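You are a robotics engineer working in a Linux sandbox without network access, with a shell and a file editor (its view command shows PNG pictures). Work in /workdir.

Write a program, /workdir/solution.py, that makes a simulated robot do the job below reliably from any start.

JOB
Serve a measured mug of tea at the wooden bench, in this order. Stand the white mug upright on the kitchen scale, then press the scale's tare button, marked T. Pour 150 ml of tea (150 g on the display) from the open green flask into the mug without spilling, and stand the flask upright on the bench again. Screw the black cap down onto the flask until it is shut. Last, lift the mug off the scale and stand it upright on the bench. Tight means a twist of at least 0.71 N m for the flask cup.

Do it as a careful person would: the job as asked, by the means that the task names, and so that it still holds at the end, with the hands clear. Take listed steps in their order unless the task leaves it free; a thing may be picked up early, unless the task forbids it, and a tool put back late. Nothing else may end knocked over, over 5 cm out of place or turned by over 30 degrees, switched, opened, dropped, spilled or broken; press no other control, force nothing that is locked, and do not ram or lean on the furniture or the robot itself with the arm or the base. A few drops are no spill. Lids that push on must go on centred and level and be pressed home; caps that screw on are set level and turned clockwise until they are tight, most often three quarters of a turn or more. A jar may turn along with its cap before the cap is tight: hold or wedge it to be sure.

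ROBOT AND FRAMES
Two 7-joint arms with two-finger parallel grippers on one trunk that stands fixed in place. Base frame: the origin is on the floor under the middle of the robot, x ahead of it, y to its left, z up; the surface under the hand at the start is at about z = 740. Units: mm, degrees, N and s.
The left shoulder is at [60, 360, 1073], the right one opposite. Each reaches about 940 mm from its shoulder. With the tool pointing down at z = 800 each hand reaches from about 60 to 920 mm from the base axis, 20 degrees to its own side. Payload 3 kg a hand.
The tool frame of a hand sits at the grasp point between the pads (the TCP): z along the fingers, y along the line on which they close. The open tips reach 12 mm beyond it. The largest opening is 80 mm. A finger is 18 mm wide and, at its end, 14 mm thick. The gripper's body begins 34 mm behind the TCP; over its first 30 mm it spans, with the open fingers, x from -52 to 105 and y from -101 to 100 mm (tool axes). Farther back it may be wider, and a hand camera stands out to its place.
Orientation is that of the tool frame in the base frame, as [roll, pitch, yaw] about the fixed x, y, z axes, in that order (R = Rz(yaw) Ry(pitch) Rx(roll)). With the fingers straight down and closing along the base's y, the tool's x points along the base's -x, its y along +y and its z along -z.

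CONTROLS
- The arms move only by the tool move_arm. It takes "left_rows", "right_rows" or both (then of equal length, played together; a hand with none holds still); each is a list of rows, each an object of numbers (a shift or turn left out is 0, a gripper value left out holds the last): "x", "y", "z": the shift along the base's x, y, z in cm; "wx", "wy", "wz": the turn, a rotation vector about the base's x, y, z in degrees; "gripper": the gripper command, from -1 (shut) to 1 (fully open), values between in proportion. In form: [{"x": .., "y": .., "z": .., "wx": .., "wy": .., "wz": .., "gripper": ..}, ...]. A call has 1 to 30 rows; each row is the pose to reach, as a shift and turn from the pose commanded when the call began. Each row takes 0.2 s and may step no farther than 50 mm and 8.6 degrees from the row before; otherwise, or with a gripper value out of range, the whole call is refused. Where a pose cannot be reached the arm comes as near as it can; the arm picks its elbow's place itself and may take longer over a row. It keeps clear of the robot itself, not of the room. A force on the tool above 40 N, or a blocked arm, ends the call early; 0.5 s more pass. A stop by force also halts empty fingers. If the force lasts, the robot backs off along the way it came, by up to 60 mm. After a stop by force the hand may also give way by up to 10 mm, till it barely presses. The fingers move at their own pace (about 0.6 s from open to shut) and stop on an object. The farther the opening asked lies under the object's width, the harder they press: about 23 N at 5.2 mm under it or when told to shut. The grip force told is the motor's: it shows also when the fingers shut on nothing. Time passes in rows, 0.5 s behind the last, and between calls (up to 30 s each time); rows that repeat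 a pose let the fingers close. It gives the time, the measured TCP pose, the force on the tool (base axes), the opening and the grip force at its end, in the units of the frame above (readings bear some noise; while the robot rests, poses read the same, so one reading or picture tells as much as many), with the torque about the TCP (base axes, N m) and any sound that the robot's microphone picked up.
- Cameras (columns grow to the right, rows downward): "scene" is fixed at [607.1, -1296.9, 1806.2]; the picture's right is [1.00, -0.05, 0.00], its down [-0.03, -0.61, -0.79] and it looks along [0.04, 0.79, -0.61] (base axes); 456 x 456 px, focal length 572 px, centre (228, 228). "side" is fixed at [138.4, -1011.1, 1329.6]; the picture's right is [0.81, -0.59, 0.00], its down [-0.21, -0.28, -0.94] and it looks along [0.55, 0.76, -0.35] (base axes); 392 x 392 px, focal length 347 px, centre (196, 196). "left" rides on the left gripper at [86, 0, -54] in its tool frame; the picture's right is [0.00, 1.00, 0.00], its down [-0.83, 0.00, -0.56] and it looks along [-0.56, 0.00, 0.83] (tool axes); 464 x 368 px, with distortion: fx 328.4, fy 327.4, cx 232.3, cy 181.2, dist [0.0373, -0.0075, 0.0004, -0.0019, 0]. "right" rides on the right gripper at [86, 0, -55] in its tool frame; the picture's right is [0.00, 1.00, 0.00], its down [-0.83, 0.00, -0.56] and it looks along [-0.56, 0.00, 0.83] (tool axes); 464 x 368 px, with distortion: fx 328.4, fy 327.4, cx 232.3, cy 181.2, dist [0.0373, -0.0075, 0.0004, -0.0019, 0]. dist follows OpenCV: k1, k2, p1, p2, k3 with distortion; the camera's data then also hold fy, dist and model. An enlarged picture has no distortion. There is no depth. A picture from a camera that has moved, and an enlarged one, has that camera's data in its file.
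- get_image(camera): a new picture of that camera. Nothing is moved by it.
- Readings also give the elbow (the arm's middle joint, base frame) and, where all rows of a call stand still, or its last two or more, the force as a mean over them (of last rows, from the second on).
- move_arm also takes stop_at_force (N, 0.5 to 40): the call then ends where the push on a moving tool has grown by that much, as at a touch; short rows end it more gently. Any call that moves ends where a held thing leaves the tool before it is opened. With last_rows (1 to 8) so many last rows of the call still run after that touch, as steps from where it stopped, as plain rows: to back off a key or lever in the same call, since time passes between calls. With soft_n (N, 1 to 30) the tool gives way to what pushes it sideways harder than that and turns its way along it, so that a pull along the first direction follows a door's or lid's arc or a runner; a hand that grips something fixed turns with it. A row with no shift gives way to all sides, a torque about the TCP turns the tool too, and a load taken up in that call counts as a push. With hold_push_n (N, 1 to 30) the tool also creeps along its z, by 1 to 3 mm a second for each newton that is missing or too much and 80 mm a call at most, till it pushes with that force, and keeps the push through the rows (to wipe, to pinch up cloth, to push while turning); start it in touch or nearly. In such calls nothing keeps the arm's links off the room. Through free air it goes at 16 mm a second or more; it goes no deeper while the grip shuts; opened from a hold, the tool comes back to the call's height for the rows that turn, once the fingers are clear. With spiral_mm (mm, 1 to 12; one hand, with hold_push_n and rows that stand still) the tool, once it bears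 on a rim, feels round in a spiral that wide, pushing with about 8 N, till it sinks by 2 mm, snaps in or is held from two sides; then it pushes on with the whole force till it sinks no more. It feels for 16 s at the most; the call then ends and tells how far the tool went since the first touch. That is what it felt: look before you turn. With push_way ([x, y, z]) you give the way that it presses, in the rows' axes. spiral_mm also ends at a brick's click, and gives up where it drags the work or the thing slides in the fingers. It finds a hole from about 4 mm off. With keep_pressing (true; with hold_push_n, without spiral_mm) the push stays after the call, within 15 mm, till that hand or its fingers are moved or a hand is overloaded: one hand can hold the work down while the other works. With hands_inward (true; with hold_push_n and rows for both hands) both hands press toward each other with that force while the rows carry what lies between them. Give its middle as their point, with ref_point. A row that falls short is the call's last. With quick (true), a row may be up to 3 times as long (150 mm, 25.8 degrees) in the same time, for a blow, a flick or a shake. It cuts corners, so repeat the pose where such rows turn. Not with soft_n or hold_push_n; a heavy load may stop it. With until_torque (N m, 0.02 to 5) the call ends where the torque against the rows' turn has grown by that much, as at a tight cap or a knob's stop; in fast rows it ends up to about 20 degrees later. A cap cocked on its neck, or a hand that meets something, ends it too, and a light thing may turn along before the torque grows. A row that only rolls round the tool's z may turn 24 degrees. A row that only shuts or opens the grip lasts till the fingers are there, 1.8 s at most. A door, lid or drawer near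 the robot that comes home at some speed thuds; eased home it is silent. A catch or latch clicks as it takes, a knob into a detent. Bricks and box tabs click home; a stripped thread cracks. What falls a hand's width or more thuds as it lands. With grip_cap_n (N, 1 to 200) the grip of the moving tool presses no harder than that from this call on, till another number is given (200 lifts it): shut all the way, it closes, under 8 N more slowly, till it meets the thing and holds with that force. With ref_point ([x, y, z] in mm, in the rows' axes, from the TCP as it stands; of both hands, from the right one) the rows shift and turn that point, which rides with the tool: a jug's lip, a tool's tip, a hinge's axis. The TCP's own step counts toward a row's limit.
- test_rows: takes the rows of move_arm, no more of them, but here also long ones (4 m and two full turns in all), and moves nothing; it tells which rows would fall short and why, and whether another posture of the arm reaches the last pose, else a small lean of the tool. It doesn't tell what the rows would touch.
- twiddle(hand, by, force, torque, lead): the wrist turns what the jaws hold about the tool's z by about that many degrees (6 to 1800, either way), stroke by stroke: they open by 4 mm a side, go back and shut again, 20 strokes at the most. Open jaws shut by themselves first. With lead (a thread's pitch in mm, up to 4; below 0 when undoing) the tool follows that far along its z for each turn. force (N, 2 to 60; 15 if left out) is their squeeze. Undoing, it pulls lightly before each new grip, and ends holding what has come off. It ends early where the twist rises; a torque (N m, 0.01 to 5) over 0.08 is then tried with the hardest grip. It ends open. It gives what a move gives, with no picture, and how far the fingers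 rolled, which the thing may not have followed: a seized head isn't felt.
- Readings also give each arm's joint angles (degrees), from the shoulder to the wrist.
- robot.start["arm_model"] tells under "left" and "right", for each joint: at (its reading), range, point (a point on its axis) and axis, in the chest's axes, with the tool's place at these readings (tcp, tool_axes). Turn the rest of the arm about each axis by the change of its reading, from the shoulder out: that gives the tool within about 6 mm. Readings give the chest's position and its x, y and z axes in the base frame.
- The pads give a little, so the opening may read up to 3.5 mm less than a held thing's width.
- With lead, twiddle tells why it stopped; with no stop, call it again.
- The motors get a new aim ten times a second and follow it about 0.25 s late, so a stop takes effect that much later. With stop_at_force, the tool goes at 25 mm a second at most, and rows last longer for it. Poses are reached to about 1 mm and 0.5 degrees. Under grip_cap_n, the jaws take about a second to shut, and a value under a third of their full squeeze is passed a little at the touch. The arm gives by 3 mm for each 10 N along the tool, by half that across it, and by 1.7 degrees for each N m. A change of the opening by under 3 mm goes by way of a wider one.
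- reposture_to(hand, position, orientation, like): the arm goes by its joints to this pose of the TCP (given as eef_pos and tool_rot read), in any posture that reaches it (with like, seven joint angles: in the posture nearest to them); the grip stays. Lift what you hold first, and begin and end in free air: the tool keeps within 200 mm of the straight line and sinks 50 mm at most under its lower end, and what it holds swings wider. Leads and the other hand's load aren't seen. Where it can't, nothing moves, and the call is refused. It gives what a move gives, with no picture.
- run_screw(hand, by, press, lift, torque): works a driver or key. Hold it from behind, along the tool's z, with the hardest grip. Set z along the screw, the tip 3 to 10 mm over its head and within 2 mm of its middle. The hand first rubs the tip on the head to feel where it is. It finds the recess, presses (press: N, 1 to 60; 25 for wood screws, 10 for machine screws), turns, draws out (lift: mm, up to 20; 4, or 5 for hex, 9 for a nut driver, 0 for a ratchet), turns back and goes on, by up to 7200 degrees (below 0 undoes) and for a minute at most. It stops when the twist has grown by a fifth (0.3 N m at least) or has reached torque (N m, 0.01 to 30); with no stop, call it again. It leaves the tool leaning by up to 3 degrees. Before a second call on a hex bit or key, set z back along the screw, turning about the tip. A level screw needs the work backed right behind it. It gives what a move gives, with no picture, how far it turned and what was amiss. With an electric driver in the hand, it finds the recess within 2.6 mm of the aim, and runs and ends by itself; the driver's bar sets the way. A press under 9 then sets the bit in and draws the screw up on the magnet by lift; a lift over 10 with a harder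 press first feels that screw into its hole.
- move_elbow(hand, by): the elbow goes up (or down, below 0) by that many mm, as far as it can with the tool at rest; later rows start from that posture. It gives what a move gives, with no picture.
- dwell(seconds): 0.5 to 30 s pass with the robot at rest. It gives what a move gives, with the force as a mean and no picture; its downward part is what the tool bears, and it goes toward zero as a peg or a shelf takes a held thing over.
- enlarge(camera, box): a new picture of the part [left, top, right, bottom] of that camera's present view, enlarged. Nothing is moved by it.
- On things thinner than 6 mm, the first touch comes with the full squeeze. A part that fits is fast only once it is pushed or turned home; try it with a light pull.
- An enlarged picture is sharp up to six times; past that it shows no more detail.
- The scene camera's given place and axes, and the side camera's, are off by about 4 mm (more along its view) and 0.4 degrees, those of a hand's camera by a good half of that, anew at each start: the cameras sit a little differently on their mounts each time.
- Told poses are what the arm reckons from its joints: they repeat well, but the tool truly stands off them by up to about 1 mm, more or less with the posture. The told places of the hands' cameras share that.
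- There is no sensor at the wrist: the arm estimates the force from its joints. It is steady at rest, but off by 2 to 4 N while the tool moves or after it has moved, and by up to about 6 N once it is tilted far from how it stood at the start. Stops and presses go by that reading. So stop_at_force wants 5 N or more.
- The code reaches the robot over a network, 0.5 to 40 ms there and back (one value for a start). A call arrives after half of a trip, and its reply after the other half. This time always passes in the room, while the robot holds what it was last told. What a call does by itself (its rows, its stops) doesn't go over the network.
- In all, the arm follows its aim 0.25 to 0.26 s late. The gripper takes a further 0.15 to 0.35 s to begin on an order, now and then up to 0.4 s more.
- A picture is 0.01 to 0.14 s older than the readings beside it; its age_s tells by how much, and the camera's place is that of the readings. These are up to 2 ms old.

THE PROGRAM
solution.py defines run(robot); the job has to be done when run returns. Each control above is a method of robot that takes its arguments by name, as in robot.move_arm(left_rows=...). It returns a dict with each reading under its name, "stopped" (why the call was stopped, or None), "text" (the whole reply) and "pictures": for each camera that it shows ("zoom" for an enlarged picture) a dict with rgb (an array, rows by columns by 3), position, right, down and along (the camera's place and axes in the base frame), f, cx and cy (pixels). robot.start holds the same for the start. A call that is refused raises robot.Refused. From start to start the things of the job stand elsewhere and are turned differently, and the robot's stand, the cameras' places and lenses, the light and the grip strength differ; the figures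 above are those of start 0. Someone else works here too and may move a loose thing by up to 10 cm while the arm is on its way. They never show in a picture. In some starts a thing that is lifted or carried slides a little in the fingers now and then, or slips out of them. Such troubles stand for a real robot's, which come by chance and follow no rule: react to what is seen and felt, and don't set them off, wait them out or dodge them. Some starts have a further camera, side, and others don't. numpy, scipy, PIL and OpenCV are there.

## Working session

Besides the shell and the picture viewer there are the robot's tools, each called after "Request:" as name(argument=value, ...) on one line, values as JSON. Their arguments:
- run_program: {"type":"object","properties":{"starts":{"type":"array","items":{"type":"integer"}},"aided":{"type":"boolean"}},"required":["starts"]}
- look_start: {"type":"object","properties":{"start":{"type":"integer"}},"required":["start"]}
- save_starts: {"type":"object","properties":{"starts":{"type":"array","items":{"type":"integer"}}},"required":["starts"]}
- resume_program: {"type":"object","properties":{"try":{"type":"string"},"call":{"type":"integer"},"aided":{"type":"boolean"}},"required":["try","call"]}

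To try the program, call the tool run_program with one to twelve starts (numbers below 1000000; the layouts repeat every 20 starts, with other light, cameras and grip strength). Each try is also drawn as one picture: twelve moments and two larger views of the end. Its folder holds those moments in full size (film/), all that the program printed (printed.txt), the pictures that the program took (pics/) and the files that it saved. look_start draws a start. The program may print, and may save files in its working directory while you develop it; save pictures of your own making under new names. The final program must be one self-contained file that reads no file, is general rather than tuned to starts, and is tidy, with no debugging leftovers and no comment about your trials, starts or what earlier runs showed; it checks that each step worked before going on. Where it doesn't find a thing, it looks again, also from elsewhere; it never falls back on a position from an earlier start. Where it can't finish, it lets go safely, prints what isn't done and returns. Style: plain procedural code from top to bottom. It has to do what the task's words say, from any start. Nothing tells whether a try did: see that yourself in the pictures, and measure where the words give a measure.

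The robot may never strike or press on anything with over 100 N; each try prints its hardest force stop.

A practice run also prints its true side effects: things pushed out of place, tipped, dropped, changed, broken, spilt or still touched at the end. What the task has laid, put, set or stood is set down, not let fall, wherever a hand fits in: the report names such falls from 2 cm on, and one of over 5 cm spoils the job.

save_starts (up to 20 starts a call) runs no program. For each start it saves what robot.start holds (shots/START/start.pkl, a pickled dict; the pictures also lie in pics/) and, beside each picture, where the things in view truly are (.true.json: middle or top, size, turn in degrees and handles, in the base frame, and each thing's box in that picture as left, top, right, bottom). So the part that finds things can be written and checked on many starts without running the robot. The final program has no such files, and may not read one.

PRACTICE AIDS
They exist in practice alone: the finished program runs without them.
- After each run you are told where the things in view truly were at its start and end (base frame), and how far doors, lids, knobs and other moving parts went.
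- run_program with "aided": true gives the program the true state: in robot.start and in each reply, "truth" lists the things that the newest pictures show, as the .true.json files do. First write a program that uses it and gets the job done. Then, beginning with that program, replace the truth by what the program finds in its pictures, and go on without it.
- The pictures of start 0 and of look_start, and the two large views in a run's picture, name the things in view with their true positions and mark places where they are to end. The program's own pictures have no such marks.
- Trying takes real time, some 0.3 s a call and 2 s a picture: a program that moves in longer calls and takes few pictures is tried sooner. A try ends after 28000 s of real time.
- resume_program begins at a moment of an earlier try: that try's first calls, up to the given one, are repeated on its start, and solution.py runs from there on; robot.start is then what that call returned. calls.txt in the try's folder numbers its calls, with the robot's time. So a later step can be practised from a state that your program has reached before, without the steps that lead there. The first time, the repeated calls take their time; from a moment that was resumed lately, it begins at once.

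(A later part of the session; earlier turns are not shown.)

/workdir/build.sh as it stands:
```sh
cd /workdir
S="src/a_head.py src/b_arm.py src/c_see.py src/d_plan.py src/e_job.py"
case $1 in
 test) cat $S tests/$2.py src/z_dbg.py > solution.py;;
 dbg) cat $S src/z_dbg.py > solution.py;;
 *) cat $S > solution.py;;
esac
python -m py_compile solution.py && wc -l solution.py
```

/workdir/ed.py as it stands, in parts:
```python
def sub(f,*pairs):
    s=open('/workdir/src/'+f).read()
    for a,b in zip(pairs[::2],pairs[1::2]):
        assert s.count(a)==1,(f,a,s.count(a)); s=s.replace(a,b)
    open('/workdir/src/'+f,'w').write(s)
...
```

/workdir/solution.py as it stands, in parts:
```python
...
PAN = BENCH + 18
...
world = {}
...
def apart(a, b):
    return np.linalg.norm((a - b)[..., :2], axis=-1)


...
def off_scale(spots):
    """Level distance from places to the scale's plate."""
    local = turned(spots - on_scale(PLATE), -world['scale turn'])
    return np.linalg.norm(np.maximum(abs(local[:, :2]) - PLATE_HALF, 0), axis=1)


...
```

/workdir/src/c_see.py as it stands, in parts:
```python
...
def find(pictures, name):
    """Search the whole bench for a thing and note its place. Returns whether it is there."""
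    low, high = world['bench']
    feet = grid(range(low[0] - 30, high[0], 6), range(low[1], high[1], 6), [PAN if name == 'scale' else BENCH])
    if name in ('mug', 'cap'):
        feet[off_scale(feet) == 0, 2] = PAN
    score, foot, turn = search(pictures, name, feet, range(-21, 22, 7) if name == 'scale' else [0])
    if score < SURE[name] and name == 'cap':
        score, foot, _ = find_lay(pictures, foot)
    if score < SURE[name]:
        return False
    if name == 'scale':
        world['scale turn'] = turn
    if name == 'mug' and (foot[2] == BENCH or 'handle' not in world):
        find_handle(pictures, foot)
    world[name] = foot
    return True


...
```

```bash
cd /workdir; cat src/b_arm.py src/d_plan.py
```

```text
# ---------------------------------------------------------------- planning

def chain(hand, joints):
    """Tool poses, joint points and joint axes for many sets of joint angles."""
    model = state['arm_model'][hand]
    turn = np.tile(np.array(state['chest axes']).T, (len(joints), 1, 1))
    shift = np.array(state['chest position'])
    points, axes = [], []
    for angle, at, point, axis in zip(joints.T, model['at'], model['point'], model['axis']):
        points.append(turn @ point + shift)
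        axes.append(turn @ axis)
        turn = turn @ Rotation.from_rotvec(np.outer(angle - at, axis), degrees=True).as_matrix()
        shift = points[-1] - turn @ point
    return turn @ model['tcp'] + shift, turn @ np.transpose(model['tool_axes']), np.stack(points, 1), np.stack(axes, 1)


def solve(hand, pose, joints, rounds):
    """Joint angles for many poses, by small steps from the given ones, and how far each falls short."""
    low, high = np.transpose(state['arm_model'][hand]['range'])
    for _ in range(rounds):
        tcp, turn, points, axes = chain(hand, joints)
        twist = (pose[1] * Rotation.from_matrix(turn).inv()).as_rotvec()
        error = np.hstack([(pose[0] - tcp) / 300, twist])
        jacobian = np.concatenate([np.cross(axes, tcp[:, None] - points) / 300, axes], 2).transpose(0, 2, 1)
        ease = -0.05 * ((2 * joints - low - high) / (high - low))[..., None] ** 7
        square = jacobian @ jacobian.transpose(0, 2, 1) + 1e-3 * np.eye(6)
        pull = np.linalg.solve(square, error[..., None] - jacobian @ ease)
        step = (ease + jacobian.transpose(0, 2, 1) @ pull)[..., 0]
        step *= 0.35 / np.maximum(abs(step).max(1, keepdims=True), 0.35)
        joints = np.clip(joints + np.degrees(step), low, high)
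    return joints, 300 * np.linalg.norm(error, axis=1)


def balls(hand, joints, gap=80, load=None):
    """Centres and radii of balls that fill the fingers, their load, the gripper and the forearm."""
    tcp, turn, points, axes = chain(hand, joints)
    fingers = [[0, s * (gap / 2 + r - 4), z, r] for s in (1, -1) for z, r in ((2, 11), (-20, 15))]
    local = np.vstack([fingers, LOAD[load], GRIPPER])
    wrist, elbow, inward = points[:, 4:5], points[:, 3:4], -SIDE[hand] * axes[:, 5:6]
    forearm = wrist + FOREARM[:, :1] * (elbow - wrist) + FOREARM[:, 1:2] * inward
    centres = np.concatenate([tcp[:, None] + local[:, :3] @ turn.transpose(0, 2, 1), forearm], 1)
    return centres, np.r_[local[:, 3], FOREARM[:, 2]]


def strain(hand, route, joints, skip=(), gap=80, load=None, parts=1, alone=False):
    """How awkward each of many routes is, by its room and its joints' play, and the joints at its end."""
    count = max(len(np.atleast_2d(p)) for p, _ in route)
    joints = np.broadcast_to(joints, (count, 7))
    low, high = np.transpose(state['arm_model'][hand]['range'])
    low[3] = 32
    others, other_radii = balls(OTHER[hand], joints_of(OTHER[hand])[None])
    poses = [between(a, b, (k + 1) / parts) for a, b in zip(route, route[1:]) for k in range(parts)]
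    costs = []
    for pose in route[:1] + poses:
        before = joints
        joints, short = solve(hand, pose, joints, 6 if costs else 16)
        centres, radii = balls(hand, joints, gap, load)
        room = world['bench'][1][0] - centres[..., 0]
        loose = slice(4 + len(LOAD[load]), None)
        room[:, loose] = np.minimum(room[:, loose], centres[:, loose, 2] - PAN + 20)
        for x, y, radius, top in posts(skip):
            beside = np.maximum(apart(centres, np.array([x, y, 0])) - radius, 0)
            room = np.minimum(room, np.hypot(beside, np.maximum(centres[..., 2] - top, 0)))
        if not alone:
            gaps = np.linalg.norm(centres[:, :, None] - others[0], axis=3) - other_radii
            room = np.minimum(room, gaps.min(2) - 15)
        room = (room - radii).min(1)
        play = np.minimum(joints - low, high - joints).min(1)
        costs.append((np.maximum(40 - room, 0) / 10) ** 2 + 10 * np.maximum(8 - room, 0)
                     + (np.maximum(22 - play, 0) / 5) ** 2 + 20 * np.maximum(short - 2, 0)
                     + (abs(joints - before).max(1) / 60) ** 2)
    return np.max(costs, 0) + 0.2 * np.mean(costs, 0), joints


def cheapest(cost, what):
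    if not len(cost) or cost.min() > 100:
        raise Trouble('no room or reach to ' + what)
    return cost.argmin()


def shoulder(hand):
    return chain(hand, joints_of(hand)[None])[2][0, 0]


# ---------------------------------------------------------------- moving

def call(control, **arguments):
    """Use a control and keep its readings. A link that leant on something counts as a stop."""
    reply = control(**arguments)
    leaning = [line for line in reply['text'].splitlines() if 'leant on' in line]
    state.update(reply, stopped=reply['stopped'] or '; '.join(leaning))
    if held and ('left the tool' in state['stopped'] or state[held['hand'] + '_grip_width'] < 2):
        name = held['name']
        held.clear()
        raise Trouble('the %s has slipped out of the fingers' % name)
    return state


def joints_of(hand):
    return np.array(state[hand + '_joint angles'], float)


def pose_of(hand):
    turn = Rotation.from_euler('xyz', state[hand + '_tool_rot'], degrees=True)
    return np.array(state[hand + '_eef_pos'], float), turn


def glide(robot, hand, pose, step=35, turn=7, gripper=None, start=None, **options):
    """Go straight to the pose, at so many mm and degrees a row. Returns why it stopped, if it did."""
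    while True:
        here, start = start or pose_of(hand), None
        shift, twist = pose[0] - here[0], (pose[1] * here[1].inv()).as_rotvec(degrees=True)
        count = int(max(np.linalg.norm(shift) / step, np.linalg.norm(twist) / turn)) + 1
        rows = [dict(zip(('x', 'y', 'z', 'wx', 'wy', 'wz'), (np.r_[shift / 10, twist] * (k + 1) / count).tolist()))
                for k in range(min(count, 30))]
        if gripper is not None:
            rows[0]['gripper'] = gripper
        stopped = call(robot.move_arm, **{hand + '_rows': rows}, **options)['stopped']
        if stopped or count <= 30 or np.linalg.norm(pose_of(hand)[0] - here[0]) < 1:
            return stopped


def move(robot, hand, pose, within=6, **options):
    """A glide that has to arrive."""
    for _ in range(3):
        glide_on(robot, hand, pose, **options)
        miss = np.linalg.norm(pose_of(hand)[0] - pose[0])
        if miss < within:
            return
    if miss > 6:
        raise Trouble('the %s hand fell short by %.0f mm' % (hand, miss))


def travel(robot, hand, pose, **options):
    """Move to the pose, over whatever stands in the way."""
    here, load = pose_of(hand), load_of(hand)
    skip = ('mug', 'handle') if load == 'mug' else (load,)
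    height, rise, sink = grid(np.arange(min(here[0][2], pose[0][2]), 1260, 40), (0, 1), (0, 1)).T
    route = [here, above(here, rise * (height - here[0][2])), above(pose, sink * (height - pose[0][2])), pose]
    cost, _ = strain(hand, route, joints_of(hand), skip, state[hand + '_grip_width'], load, parts=6)
    length = sum(np.linalg.norm(b[0] - a[0], axis=-1) for a, b in zip(route, route[1:]))
    best = (cost + length / 300).argmin()
    for (places, turn), end in ((route[1], here), (route[2], pose)):
        if abs(places[best, 2] - end[0][2]) > 5:
            glide_on(robot, hand, (places[best], turn), **options)
    move(robot, hand, pose, **options)


def glide_on(robot, hand, pose, **options):
    """A glide to a point on the way, which need not be met exactly."""
    stopped = glide(robot, hand, pose, **options)
    if stopped:
        raise Trouble('the %s hand was stopped: %s' % (hand, stopped))


def grip(robot, hand, command, squeeze=200):
    call(robot.move_arm, **{hand + '_rows': [{'gripper': command}] * 3}, grip_cap_n=squeeze)
    return state[hand + '_grip_width']


def lookout(hand, shift=(0, 0)):
    ahead = np.clip(world['bench'][1][0] - 330, 560, 680) if 'bench' in world else 680
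    return view(np.array([ahead + shift[0], 230 * SIDE[hand] - 30 + shift[1], BENCH]), 0, 72, 590)


def ready(hand):
    return np.array([640.0, 230 * SIDE[hand], 1150]), level(30 * SIDE[hand])


def is_level(hand):
    return pose_of(hand)[1].apply(UP)[2] > -0.55


def swing(robot, hand, pose, posture):
    """Change between the posture for pointing down and the one for level fingers."""
    like, _ = solve(hand, pose, posture[None], 30)
    reply = call(robot.reposture_to, hand=hand, position=pose[0].tolist(), like=like[0].tolist(),
                 orientation=(pose[1] * Rotation.from_rotvec([0, 2e-3, 0])).as_euler('xyz', degrees=True).tolist())
    if reply['stopped']:
        raise Trouble('the %s arm was stopped: %s' % (hand, reply['stopped']))


def park(robot, hand):
    """Bring an empty hand up to where its camera overlooks its half of the bench."""
    place, turn = pose_of(hand)
    if is_level(hand):
        travel(robot, hand, ready(hand), gripper=1)
    elif abs(joints_of(hand) - DOWN_POSTURE)[::2].max() > 80:
        glide_on(robot, hand, (np.r_[place[:2], max(place[2], BENCH + 380)], turn), gripper=1)
    else:
        travel(robot, hand, lookout(hand), gripper=1)
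        return
    swing(robot, hand, lookout(hand), DOWN_POSTURE)

# ---------------------------------------------------------------- grips and places

def rim_pose(foot, heading, side, lean):
    """Fingers astride the mug's wall, on the left (side 1) or right (side -1) of the heading."""
    along = toward(heading) * (5 * np.sin(np.radians(lean)))[..., None]
    return above((foot + 37 * toward(heading + 90 * side) - along, tool(heading, lean)), RIM_GRIP + lean / 2)


def body_pose(foot, heading, height):
    """Level fingers round the flask's body."""
    return foot + height * UP - SHORT * toward(heading), level(heading)


def pour_pose(tip, heading, foot_rise, hand_rise):
    """The flask tipped toward the mug, with its lip over the mug once the tea can reach it."""
    turn, height = level(heading, tip), POUR_GRIP + held['slide']
    lip = turn.apply([MOUTH - height, 25, SHORT])
    place = world['mug'] + toward(heading + 90) * (14 + np.interp(tip, [0, 30, 50, 60], [140, 55, 10, 0])) - lip
    for_foot = 27 + height * np.cos(np.radians(tip)) + 38 * np.sin(np.radians(tip)) + foot_rise
    place[..., 2] = PAN + np.maximum(np.maximum(for_foot, 127 + hand_rise), 122 - lip[..., 2])
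    return place, turn


def button_pose(heading, lean):
    """The lowest edge of the shut fingers on the tare button."""
    turn = tool(heading, lean)
    edge = np.stack(np.broadcast_arrays(np.minimum(lean, 7), 0, 12), -1)
    return on_scale(BUTTON) - turn.apply(edge), turn


def plan_mug(spots, spot_costs):
    """How to take the mug and where to set it down: heading, side, lean, spot and heading there."""
    index, first, side, lean, second = grid(range(len(spots)), range(-80, 81, 20), (1, -1),
                                            (0, 10, 20, 28, 36), range(-45, 46, 15)).T
    goals = spots[index.astype(int)]
    cost = spot_costs[index.astype(int)] + (lean / 15) ** 2 + (first / 60) ** 2 + (second / 45) ** 2
    first += bearing(world['mug'] - shoulder('right'))
    second += bearing(goals - shoulder('right'))
    cost += 4 * np.maximum(60 - abs(wrap(world['handle'] - first - 90 * side)), 0)
    to_button = wrap(world['handle'] + second - first - bearing(on_scale(BUTTON) - goals))
    cost += (goals[:, 2] > BENCH) * 8 * np.maximum(1 - abs(to_button) / 70, 0)
    take, put = rim_pose(world['mug'], first, side, lean), rim_pose(goals, second, side, lean)
    taking, joints = strain('right', [back(take, 70), take], DOWN_POSTURE, ('mug',), 36)
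    putting, _ = strain('right', [above(take, 45), above(put, 30)], joints, ('mug', 'handle'), 36, 'mug', parts=3)
    best = cheapest(cost + 0.5 * taking + putting, 'carry the mug')
    return first[best], side[best], lean[best], goals[best], second[best]


def plan_press():
    heading, lean = grid(range(-30, 91, 15), range(10, 51, 8)).T
    press = button_pose(heading, lean)
    cost, _ = strain('right', [above(press, 60), press], DOWN_POSTURE, gap=0)
    best = cheapest(cost + (lean / 25) ** 2, 'press the tare button')
    return heading[best], lean[best]


def plan_watch(attempt):
    """A view of the display from the front right, out of the left arm's way and of the window's glare."""
    heading, elevation, distance = grid((30, 45, 60, 75), (44, 52, 60), (320, 380, 440)).T
    pose = view(on_scale(DISPLAY), heading, elevation, distance)
    cost, _ = strain('right', [pose], DOWN_POSTURE)
    wanted = (45, 30, 60)[attempt % 3]
    best = cheapest(cost + ((heading - wanted) / 10) ** 2 + ((elevation - 52) / 6) ** 2 + ((distance - 380) / 50) ** 2,
                    'watch the display')
    return pose[0][best], pose[1][best]


def body_costs(hand, feet, slant, height):
    """Cost and heading of gripping the flask at each foot, slanting inward from the line to the shoulder."""
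    heading = bearing(feet - shoulder(hand)) + SIDE[hand] * slant
    pose = body_pose(feet, heading, height)
    start, _ = solve(hand, ready(hand), LEVEL_POSTURE[None], 30)
    route = [above(back(pose, 95), 130), back(pose, 95), pose]
    cost, _ = strain(hand, route, start, ('flask',), alone=True)
    return cost + ((slant - 40) / 20) ** 2, heading


def plan_body_grip(hand, height):
    cost, heading = body_costs(hand, world['flask'], np.arange(-20, 111, 5.0), height)
    return heading[cheapest(cost, 'grip the flask')]


def plan_pour():
    """The hand's heading while it pours, and how far the flask's foot and the hand must rise to clear the cap."""
    styles = grid(range(-6, 25, 6), (0, 25, 50), (0, 12, 25, 40))
    route = [pour_pose(tip, *styles.T) for tip in (0, 30, 60, 90)]
    cost, _ = strain('left', route, joints_of('left'), ('flask', 'mug', 'handle'), 74, 'flask', parts=3, alone=True)
    return styles[cheapest(cost + (((styles - [16, 0, 0]) / [8, 30, 10]) ** 2).sum(1), 'pour')]


def closing_costs(spots):
    """How awkward it is at each spot for the right hand to steady the flask and for the left to put the cap on."""
    slants = np.arange(20, 81, 15.0)
    holding, _ = body_costs('right', np.repeat(spots, len(slants), 0), np.tile(slants, len(spots)), HOLD_GRIP)
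    over_neck = spots + 330 * UP, tool(bearing(spots - shoulder('left')))
    capping, _ = strain('left', [over_neck], DOWN_POSTURE, ('flask',), alone=True)
    wrists = spots - [300, 0, 0]
    from_arm = np.minimum(off_line(world['cap'], spots, wrists), off_line(world['cap'], spots, shoulder('right')) - 20)
    crowding = (np.maximum(200 - apart(spots, world['cap']), 0) / 9) ** 2 + (np.maximum(230 - from_arm, 0) / 20) ** 2
    return holding.reshape(len(spots), -1).min(1) + capping + (0 if is_capped() else crowding)


def plan_stand():
    """A free place for the flask that suits the work still to come, and the left hand's heading there."""
    spots = grid(range(440, 781, 20), range(-100, 341, 20), [BENCH])
    room = spot_room(spots, ('flask',))
    spots, room = spots[room > 55], room[room > 55]
    slants = np.arange(20, 81, 15.0)
    feet = np.repeat(spots, len(slants), 0)
    leaving, heading = body_costs('left', feet, np.tile(slants, len(spots)), POUR_GRIP)
    from_mug_arm = off_line(spots, shoulder('right'), world['mug'])
    cost = (closing_costs(spots) + (np.maximum(90 - room, 0) / 15) ** 2 + apart(spots, pose_of('left')[0]) / 200
            + (np.maximum(260 - from_mug_arm, 0) / 30) ** 2)
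    best = cheapest(np.repeat(cost, len(slants)) + leaving, 'stand the flask')
    return feet[best], heading[best]


def cap_costs():
    """Costs and headings of gripping the upright cap from straight above."""
    slant = np.arange(-90, 91, 15.0)
    heading = bearing(world['cap'] - shoulder('left')) + slant
    pose = np.tile(world['cap'] + CAP_GRIP * UP, (len(slant), 1)), tool(heading)
    cost, _ = strain('left', [above(pose, 100), pose], DOWN_POSTURE, ('cap',))
    return cost + (slant / 50) ** 2, heading


def plan_cap_view():
    slant, elevation = grid(range(-60, 61, 30), (56, 42, 28)).T
    pose = view(world['cap'] + 33 * UP, bearing(world['cap'] - shoulder('left')) + slant, elevation, 220)
    cost, _ = strain('left', [pose], DOWN_POSTURE)
    best = cheapest(cost + (slant / 50) ** 2 + ((56 - elevation) / 14) ** 2, 'look at the cap')
    return pose[0][best], pose[1][best]


def cap_route(opening, first, spot, second):
    """The hand's poses from the cap to a new spot, with a quarter turn on the way unless the cap is upright."""
    poses = []
    for part, rise, tip in ((0, 0, 0), (0, 30, 0), (0.6, 30, 28), (1, 30, 48), (1, 30, 70), (1, 30, 90), (1, 0, 90)):
        turn = tool(first + part * (second - first), 28 - tip * (opening[2] >= 0))
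        middle = world['cap'] + part * (spot - world['cap']) + (35 + rise) * UP
        poses.append((middle - turn.apply([9, 0, 24] if opening[2] else [-18, 0, 16]), turn))
    return poses


def plan_cap_move(opening):
    """The heading for picking up the stray cap, a free spot for it, and the heading there."""
    ahead = bearing(world['cap'] - shoulder('left'))
    firsts = ahead + np.arange(-150, 61, 30) if opening[2] else bearing(opening) + np.arange(-360, 361, 180)
    seconds = (-30, 0, 30) if opening[2] < 0 else (-130, -110, -90)
    spots = grid(range(440, 741, 60), range(40, 521, 60), [BENCH])
    spot_costs = (np.maximum(170 - spot_room(spots, ('cap',)), 0) / 20) ** 2 + apart(spots, world['cap']) / 80
    index, first, second = grid(spot_costs.argsort()[:12], firsts[abs(firsts - ahead + 55) < 165], seconds).T
    goals = spots[index.astype(int)]
    second += bearing(goals - shoulder('left'))
    route = cap_route(opening, first, goals, second)
    spin = [(pose_of('left')[0] + 0 * goals, tool(part * first)) for part in (0, 0.5, 1)]
    picking, joints = strain('left', spin + [back(route[0], 110), route[0]], joints_of('left'), ('cap',), parts=3)
    putting, _ = strain('left', route[1:] + [back(route[-1], 80)], joints, ('cap',), load='cap', parts=3)
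    wrong_way = toward(first) @ opening < -0.5
    best = cheapest((picking + putting) / 2 + spot_costs[index.astype(int)] + 40 * wrong_way, 'move the cap')
    return first[best], goals[best], second[best]


def bench_spots():
    """Some free places for the mug, near the scale and toward the right arm, with their costs."""
    spots = grid(range(400, 861, 40), range(-600, 1, 40), [BENCH])
    cost = ((np.maximum(130 - spot_room(spots, ('mug', 'handle')), 0) / 6) ** 2 + apart(spots, world['mug']) / 100
            + (np.maximum(abs(apart(spots, shoulder('right')) - 630) - 80, 0) / 30) ** 2)
    order = cost.argsort()[:3]
    return spots[order], cost[order]


def pan_spots():
    """The middle of the pan and places a little nearer, for a scale at the end of the arm's reach."""
    nearer = np.array([0.0, 12, 24])
    return world['scale'] - np.outer(nearer, toward(bearing(world['scale'] - shoulder('right')))), (nearer / 9) ** 2
```

```bash
cd /workdir; cat src/e_job.py
```

```text
# ---------------------------------------------------------------- handling

def take(robot, hand, name, pose, widths, squeeze=200):
    """Ease the open fingers round the thing and shut them; the opening tells whether it is there."""
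    if glide(robot, hand, pose, step=5, stop_at_force=8) and np.linalg.norm(pose_of(hand)[0] - pose[0]) > 4:
        raise Trouble('the fingers met the %s on their way in' % name)
    width = grip(robot, hand, -1, squeeze)
    if not widths[0] < width < widths[1]:
        raise Trouble('the grip on the %s is %.0f mm wide' % (name, width))


def lift(robot, hand, name, pose, by):
    held.update(hand=hand, name=name, home=pose, foot=world[name], slide=0)
    move(robot, hand, above(pose, by), step=12)
    check_load(robot)


def set_down(robot, pose, foot):
    """Lower the held thing until it stands, let go and draw the fingers clear."""
    hand, height = held['hand'], np.inf
    while height - pose_of(hand)[0][2] > 4 and pose_of(hand)[0][2] > pose[0][2] + 3:
        height = pose_of(hand)[0][2]
        if not glide(robot, hand, above(pose, -10), step=3, stop_at_force=6):
            raise Trouble('nothing bears the ' + held['name'])
    world[held['name']] = foot
    held.clear()
    let_go(robot, hand)


def put_away(robot):
    """Stand the held thing right below the hand or, where there is no room, where it was taken."""
    hand, name, home, foot = (held[key] for key in ('hand', 'name', 'home', 'foot'))
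    place, turn = pose_of(hand)
    below = place + (turn * home[1].inv()).apply(foot - home[0])
    if below[2] < BENCH + 70 and spot_room(below[None], (name, 'handle')) > 38:
        set_down(robot, above((place, turn), BENCH - below[2]), np.r_[below[:2], BENCH])
        return
    glide_on(robot, hand, above((place, turn), 70 if name == 'cap' else held['slide'] + 10), step=12)
    travel(robot, hand, above(home, held['slide'] + 35), step=18, turn=4)
    set_down(robot, home, foot)


def let_go(robot, hand):
    astride = hand == 'right' and not is_level(hand) and state['right_grip_width'] < 40
    grip(robot, hand, ASTRIDE if astride else 1)
    glide_on(robot, hand, back(pose_of(hand), 80), step=14)


def carry_mug(robot, spots):
    """Pinch the mug's wall with the right hand and stand the mug on the best of the spots."""
    heading, side, lean, goal, goal_heading = plan_mug(*spots)
    travel(robot, 'right', back(rim_pose(world['mug'], heading, side, lean), 95), gripper=1)
    picture = see(robot, 'right')
    confirm(picture, 'mug')
    if world['mug'][2] == BENCH:
        find_handle([picture], world['mug'])
    if abs(wrap(world['handle'] - heading - 90 * side)) < 35:
        raise Trouble('the handle is in the way')
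    move(robot, 'right', back(rim_pose(world['mug'], heading, side, lean), 54), step=15, gripper=ASTRIDE)
    confirm(see(robot, 'right'), 'mug')
    pinch, put = rim_pose(world['mug'], heading, side, lean), rim_pose(goal, goal_heading, side, lean)
    move(robot, 'right', back(pinch, 48))
    take(robot, 'right', 'mug', pinch, (2, 12))
    rise, legs = PAN + 18 - world['mug'][2], int(apart(goal, world['mug']) / 90) + 1
    start, end = above(pinch, rise), above(put, PAN + 18 - goal[2])
    lift(robot, 'right', 'mug', pinch, rise)
    for leg in range(legs):
        move(robot, 'right', above(between(start, end, (leg + 1) / legs), held['slide']), step=18, turn=4)
        check_load(robot)
    set_down(robot, put, goal)
    world['handle'] += goal_heading - heading
    grip(robot, 'right', 1)
    confirm(see(robot, 'right'), 'mug')


def grip_flask(robot, hand, height):
    """Close level fingers round the standing flask, looking again as they near it."""
    heading = plan_body_grip(hand, height)
    swing(robot, hand, ready(hand), LEVEL_POSTURE)
    travel(robot, hand, back(body_pose(world['flask'], heading, height), 100), gripper=1)
    confirm(see(robot, hand), 'flask')
    move(robot, hand, back(body_pose(world['flask'], heading, height), 55), step=15, within=1)
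    confirm(see(robot, hand), 'flask')
    pose = body_pose(world['flask'], heading, height)
    move(robot, hand, back(pose, 45), within=0.6)
    take(robot, hand, 'flask', pose, (70, 78))
    return pose


def stand_flask(robot):
    foot, heading = plan_stand()
    pose = body_pose(foot, heading, POUR_GRIP)
    travel(robot, 'left', above(pose, 45 + held['slide']), step=18, turn=3)
    set_down(robot, pose, foot)
    locate(see(robot, 'left'), 'flask')
    park(robot, 'left')


def watch_display(robot):
    """Aim the right camera at the scale, see that the mug is on it, and return what the display shows."""
    for attempt in range(3):
        travel(robot, 'right', plan_watch(attempt), gripper=1)
        picture = see(robot, 'right')
        confirm(picture, 'scale')
        confirm(picture, 'mug')
        if not is_on_pan():
            raise Trouble('the mug is off the pan')
        column, row = project(picture, on_scale(DISPLAY)).astype(int).tolist()
        world['display box'] = [column - 60, row - 48, column + 60, row + 48]
        grams = read_display(robot)
        if grams is not None:
            return grams
    raise Trouble('the display cannot be read')


def steady_reading(robot):
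    grams = None
    for _ in range(6):
        call(robot.dwell, seconds=0.5)
        before, grams = grams, read_display(robot)
        if grams is not None and grams == before:
            return grams
    raise Trouble('the display does not settle')


def tip_of_flask():
    return np.degrees(np.arccos(np.clip(pose_of('left')[1].apply([1, 0, 0])[2], -1, 1)))


def run_tea(robot, style, tip, grams):
    """Tip the flask on in small steps so that the flow eases off toward the portion. Returns the last tip."""
    settled = grams > PORTION / 2
    clock, rate, step, unread = state['clock'], 0.0, 0.0, 0
    while unread < 2:
        # A display that has not yet settled back may run a few grams ahead of the tea in the mug.
        goal, most = (PORTION - 2, 0.3) if settled else (PORTION + 3, 0.8)
        if grams + 0.7 * rate >= goal:
            break
        if tip > 110:
            raise Trouble('the flask is empty at %d g' % grams)
        wanted = np.clip((goal - grams) / 4 - 2, 2, 10)
        step = np.clip(0.5 * (np.cbrt(wanted) - np.cbrt(rate)) + 0.023 * wanted - 0.4 * step, -1, most)
        step = 0 if unread else 1.5 if grams < 2 else step
        glide_on(robot, 'left', pour_pose(tip + step, *style), start=pour_pose(tip, *style))
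        tip += step
        reading = read_display(robot)
        unread = unread + 1 if reading is None else 0
        if not unread:
            settled = settled or PORTION / 2 < reading < grams - 1
            rate = 0.45 * rate + 0.55 * max(reading - grams, 0) / (state['clock'] - clock)
            grams, clock = reading, state['clock']
    return tip


def move_cap(robot, opening):
    """Pick the stray cap up with leaning fingers, and set it down on a free spot and nearer to upright."""
    plan = plan_cap_move(opening)
    for part in (0.5, 1):
        glide_on(robot, 'left', (pose_of('left')[0], tool(part * plan[0])))
    travel(robot, 'left', back(cap_route(opening, *plan)[0], 110))
    call(robot.move_elbow, hand='left', by=300)
    if abs(examine_cap(see(robot, 'left')) @ opening) < 0.9:
        return
    pick, *way, put = cap_route(opening, *plan)
    move(robot, 'left', back(pick, 60), step=15, within=1)
    take(robot, 'left', 'cap', pick, (64, 77), GENTLE)
    held.update(hand='left', name='cap', home=pick, foot=world['cap'], slide=0)
    for pose in way:
        move(robot, 'left', pose, step=18, turn=6)
        call(robot.move_elbow, hand='left', by=300)
    set_down(robot, put, plan[1])


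def ready_cap(robot):
    """See that the cap stands with its opening down where it can be taken from above; if not, bring that about."""
    for _ in range(7):
        travel(robot, 'left', plan_cap_view())
        opening = examine_cap(see(robot, 'left'))
        park(robot, 'left')
        if opening[2] < 0 and cap_costs()[0].min() < 30:
            return
        move_cap(robot, opening)
        park(robot, 'left')
    raise Trouble('the cap does not come to stand')


def take_cap(robot):
    cost, heading = cap_costs()
    turn = tool(heading[cheapest(cost, 'take the cap')])
    travel(robot, 'left', (world['cap'] + 136 * UP, turn))
    confirm(see(robot, 'left'), 'cap')
    move(robot, 'left', (world['cap'] + 90 * UP, turn), step=15, within=1)
    confirm(see(robot, 'left'), 'cap')
    pose = world['cap'] + CAP_GRIP * UP, turn
    move(robot, 'left', above(pose, 45), within=0.6)
    take(robot, 'left', 'cap', pose, (64, 77), GENTLE)
    lift(robot, 'left', 'cap', pose, 30)


def take_cap_from_neck(robot, turn):
    """Grip the cap on the flask; one that has not gone over the neck is lifted."""
    near = world['flask'] + grid(*[range(-12, 13, 2)] * 2, range(SHUT, MOUTH + 4, 2))
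    world['cap'] = measure(see(robot, 'left'), 'cap', near, np.eye(3))
    pose = world['cap'] + CAP_GRIP * UP, turn
    move(robot, 'left', above(pose, 45), within=0.6)
    take(robot, 'left', 'cap', pose, (64, 77))
    if not is_seated():
        lift(robot, 'left', 'cap', pose, 20)


def seat_cap(robot, turn):
    """Lower the cap over the neck; where it meets the rim, feel for the way in."""
    foot = world['flask'] + LOOSE * UP
    travel(robot, 'left', (foot + (CAP_GRIP + 70) * UP, turn), step=22, within=1)
    grip(robot, 'left', -1)
    check_load(robot)
    seat = foot + (CAP_GRIP + held['slide']) * UP, turn
    move(robot, 'left', above(seat, 58), step=6, within=0.5)
    glide(robot, 'left', above(seat, -6), step=4, stop_at_force=7)
    if pose_of('left')[0][2] > seat[0][2] + 25:
        call(robot.move_arm, left_rows=[{}] * 4, hold_push_n=10, spiral_mm=5)
        glide_on(robot, 'left', above(seat, pose_of('left')[0][2] - seat[0][2]))
    call(robot.move_arm, left_rows=[{}] * 6, hold_push_n=10)
    if pose_of('left')[0][2] > seat[0][2] + 12 or state['left_grip_width'] < 60:
        raise Trouble('the cap does not go over the neck')
    held.clear()
    world['cap'] = foot


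def tighten(robot, turn):
    """Press and turn the cap down its thread in long strokes, then twist it until it turns no more."""
    stroke = [{'wz': -7.0 * k} for k in range(1, 21)]
    for _ in range(2):
        grip(robot, 'left', -1)
        stopped = call(robot.move_arm, left_rows=stroke, hold_push_n=8, until_torque=0.7 * TIGHT)['stopped']
        grip(robot, 'left', 1)
        move(robot, 'left', (world['flask'] + (LOOSE + CAP_GRIP) * UP, turn), within=1.5)
        if stopped:
            break
    for _ in range(5):
        if not 72 < state['right_grip_width'] < 78:
            raise Trouble('the flask is not firm in the right hand')
        reply = call(robot.twiddle, hand='left', by=720, force=23, torque=TIGHT, lead=3)
        if reply['stopped'] and 'torque' not in reply['stopped']:
            raise Trouble('the turning was stopped: ' + reply['stopped'])
        if reply['stopped'] and abs(reply['fingers rolled']) < 20:
            return
    raise Trouble('the cap does not get tight')


# ---------------------------------------------------------------- the steps

def first_look(robot):
    find_bench(look_down(robot, (0, 0)))
    survey(robot)


def mug_on_scale(robot):
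    if not is_on_pan():
        carry_mug(robot, pan_spots())
    if watch_display(robot) < 50:
        raise Trouble('the scale does not bear the mug')


def tare(robot):
    if not is_on_pan():
        carry_mug(robot, pan_spots())
    watch_display(robot)
    heading, lean = plan_press()
    press = button_pose(heading, lean)
    travel(robot, 'right', above(press, 40), gripper=-1)
    move(robot, 'right', above(press, 12), step=10, within=1)
    glide(robot, 'right', above(press, -7), step=2, stop_at_force=6)
    move(robot, 'right', above(press, 60))
    watch_display(robot)
    if abs(steady_reading(robot)) > 1:
        raise Trouble('the display is not at zero')
    park(robot, 'right')


def pour(robot):
    if world.get('tea', 0) >= ENOUGH:
        return
    if not is_on_pan():
        carry_mug(robot, pan_spots())
        park(robot, 'right')
    survey(robot, 'flask', 'cap')
    lift(robot, 'left', 'flask', grip_flask(robot, 'left', POUR_GRIP), 45)
    style = plan_pour()
    travel(robot, 'left', pour_pose(0, *style), step=18, turn=3)
    world['flask'] = pose_of('left')[0] - POUR_GRIP * UP
    check_load(robot)
    grams = watch_display(robot)
    tip = 60
    try:
        for angle in (20, 40, tip):
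            move(robot, 'left', pour_pose(angle, *style), step=15, turn=4)
            check_load(robot)
        for _ in range(5):
            if grams >= ENOUGH:
                break
            move(robot, 'left', pour_pose(tip, *style), turn=0.7)
            tip = run_tea(robot, style, tip, grams) - 1.5
            move(robot, 'left', pour_pose(tip - 4, *style))
            grams = steady_reading(robot)
    finally:
        for angle in (50, 25, 0):
            if held and angle < tip_of_flask():
                glide(robot, 'left', pour_pose(angle, *style), step=15, turn=4)
    world['tea'] = steady_reading(robot)
    check_load(robot)
    park(robot, 'right')
    stand_flask(robot)
    if world['tea'] < ENOUGH:
        raise Trouble('the mug holds only %d g' % world['tea'])
    if world['tea'] > TOO_MUCH:
        print('Not as asked: the mug holds %d g instead of %d g.' % (world['tea'], PORTION))


def close_flask(robot):
    survey(robot, 'flask', 'cap')
    if closing_costs(world['flask'][None])[0] > 14:
        lift(robot, 'left', 'flask', grip_flask(robot, 'left', POUR_GRIP), 45)
        stand_flask(robot)
    if not is_capped():
        ready_cap(robot)
    grip_flask(robot, 'right', HOLD_GRIP)
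    turn = tool(bearing(world['flask'] - shoulder('left')))
    top = max(BENCH + MOUTH + 75, world['cap'][2] + 136)
    travel(robot, 'left', (np.r_[world['flask'][:2], top], turn), gripper=1)
    if is_capped():
        take_cap_from_neck(robot, turn)
    else:
        confirm(see(robot, 'left'), 'neck')
        take_cap(robot)
    if held:
        seat_cap(robot, turn)
    tighten(robot, turn)
    let_go(robot, 'left')
    foot = measure(see(robot, 'left'), 'cap', world['cap'] + grid(*[range(-8, 9, 2)] * 3), np.eye(3))
    if abs(foot[2] - BENCH - SHUT) > 5:
        raise Trouble('the cap is not down')
    let_go(robot, 'right')
    park(robot, 'left')
    park(robot, 'right')


def mug_on_bench(robot):
    if world['mug'][2] > BENCH:
        carry_mug(robot, bench_spots())
    park(robot, 'right')
    survey(robot, 'mug')
    if world['mug'][2] > BENCH or off_scale(world['mug'][None]) < 40:
        raise Trouble('the mug is not clear of the scale')


def clear_hands(robot):
    """Set down what is held, draw the fingers away from whatever they are at, and bring the hands up."""
    if not all(name in world for name in THINGS):
        return
    if held:
        put_away(robot)
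    for hand in HANDS:
        place = pose_of(hand)[0]
        if place[2] < BENCH + 300 and any(apart(place, world[name]) < 70 for name in ('flask', 'mug', 'cap')):
            let_go(robot, hand)
    for hand in HANDS:
        park(robot, hand)


def run(robot):
    state.update(robot.start)
    steps = [(first_look, 'find the things'), (mug_on_scale, 'stand the mug on the scale'), (tare, 'tare the scale'),
             (pour, 'pour the tea'), (close_flask, 'screw the cap on'), (mug_on_bench, 'stand the mug on the bench')]
    for number, (step, aim) in enumerate(steps):
        for attempt in range(10):
            try:
                if attempt:
                    clear_hands(robot)
                    survey(robot)
                step(robot)
                break
            except (Trouble, robot.Refused) as trouble:
                print('While trying to %s: %s.' % (aim, trouble))
        else:
            try:
                clear_hands(robot)
            except (Trouble, robot.Refused) as trouble:
                print('While letting go: %s.' % trouble)
            print('Not done: %s.' % '; '.join(aim for _, aim in steps[number:]))
            return
    print('Done: %d g of tea served, flask shut.' % world['tea'])
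```

```bash
cd /workdir; cp -r src src_bak4; cat > e1.py <<'EOF'
from ed import *
sub('src/c_see.py', """        feet[off_scale(feet) == 0, 2] = PAN
""", """        feet[off_scale(feet) == 0, 2] = PAN
    if name == 'cap':
        feet = feet[np.minimum(apart(feet, world['mug']), apart(feet, world['flask'])) > 68]
""")
EOF
cat ed.py; python e1.py; grep -n "np.minimum(apart(feet" src/c_see.py; sh build.sh final; awk 'length>120' solution.py; grep -n "print(" solution.py; ls runs | tail -3
```

```text
def sub(f,*pairs):
    s=open('/workdir/src/'+f).read()
    for a,b in zip(pairs[::2],pairs[1::2]):
        assert s.count(a)==1,(f,a,s.count(a)); s=s.replace(a,b)
    open('/workdir/src/'+f,'w').write(s)
def redo(f,name,text):
    import re
    s=open('/workdir/src/'+f).read()
    m=re.search(r'^def '+name+r'\(.*?(?=^\n\n|\Z)',s,re.S|re.M); assert m,name
    open('/workdir/src/'+f,'w').write(s[:m.start()]+text.lstrip('\n')+s[m.end():])
1297 solution.py
1222:        print('Not as asked: the mug holds %d g instead of %d g.' % (world['tea'], PORTION))
1289:                print('While trying to %s: %s.' % (aim, trouble))
1294:                print('While letting go: %s.' % trouble)
1295:            print('Not done: %s.' % '; '.join(aim for _, aim in steps[number:]))
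1297:    print('Done: %d g of tea served, flask shut.' % world['tea'])
031_start130
031_start131
031_start139Traceback (most recent call last):
  File "/workdir/e1.py", line 2, in <module>
    sub('src/c_see.py', """        feet[off_scale(feet) == 0, 2] = PAN
    ~~~^^^^^^^^^^^^^^^^^^^^^^^^^^^^^^^^^^^^^^^^^^^^^^^^^^^^^^^^^^^^^^^
    """, """        feet[off_scale(feet) == 0, 2] = PAN
    ^^^^^^^^^^^^^^^^^^^^^^^^^^^^^^^^^^^^^^^^^^^^^^^^^^^
        if name == 'cap':
        ^^^^^^^^^^^^^^^^^
            feet = feet[np.minimum(apart(feet, world['mug']), apart(feet, world['flask'])) > 68]
            ^^^^^^^^^^^^^^^^^^^^^^^^^^^^^^^^^^^^^^^^^^^^^^^^^^^^^^^^^^^^^^^^^^^^^^^^^^^^^^^^^^^^
    """)
    ^^^^
  File "/workdir/ed.py", line 2, in sub
    s=open('/workdir/src/'+f).read()
      ~~~~^^^^^^^^^^^^^^^^^^^
FileNotFoundError: [Errno 2] No such file or directory: '/workdir/src/src/c_see.py'
```

```bash
cd /workdir; sed -i "s#'src/c_see.py'#'c_see.py'#" e1.py; python e1.py; grep -n "np.minimum(apart(feet" src/c_see.py; sh build.sh final; awk 'length>120' solution.py
```

```text
225:        feet = feet[np.minimum(apart(feet, world['mug']), apart(feet, world['flask'])) > 68]
1299 solution.py
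```

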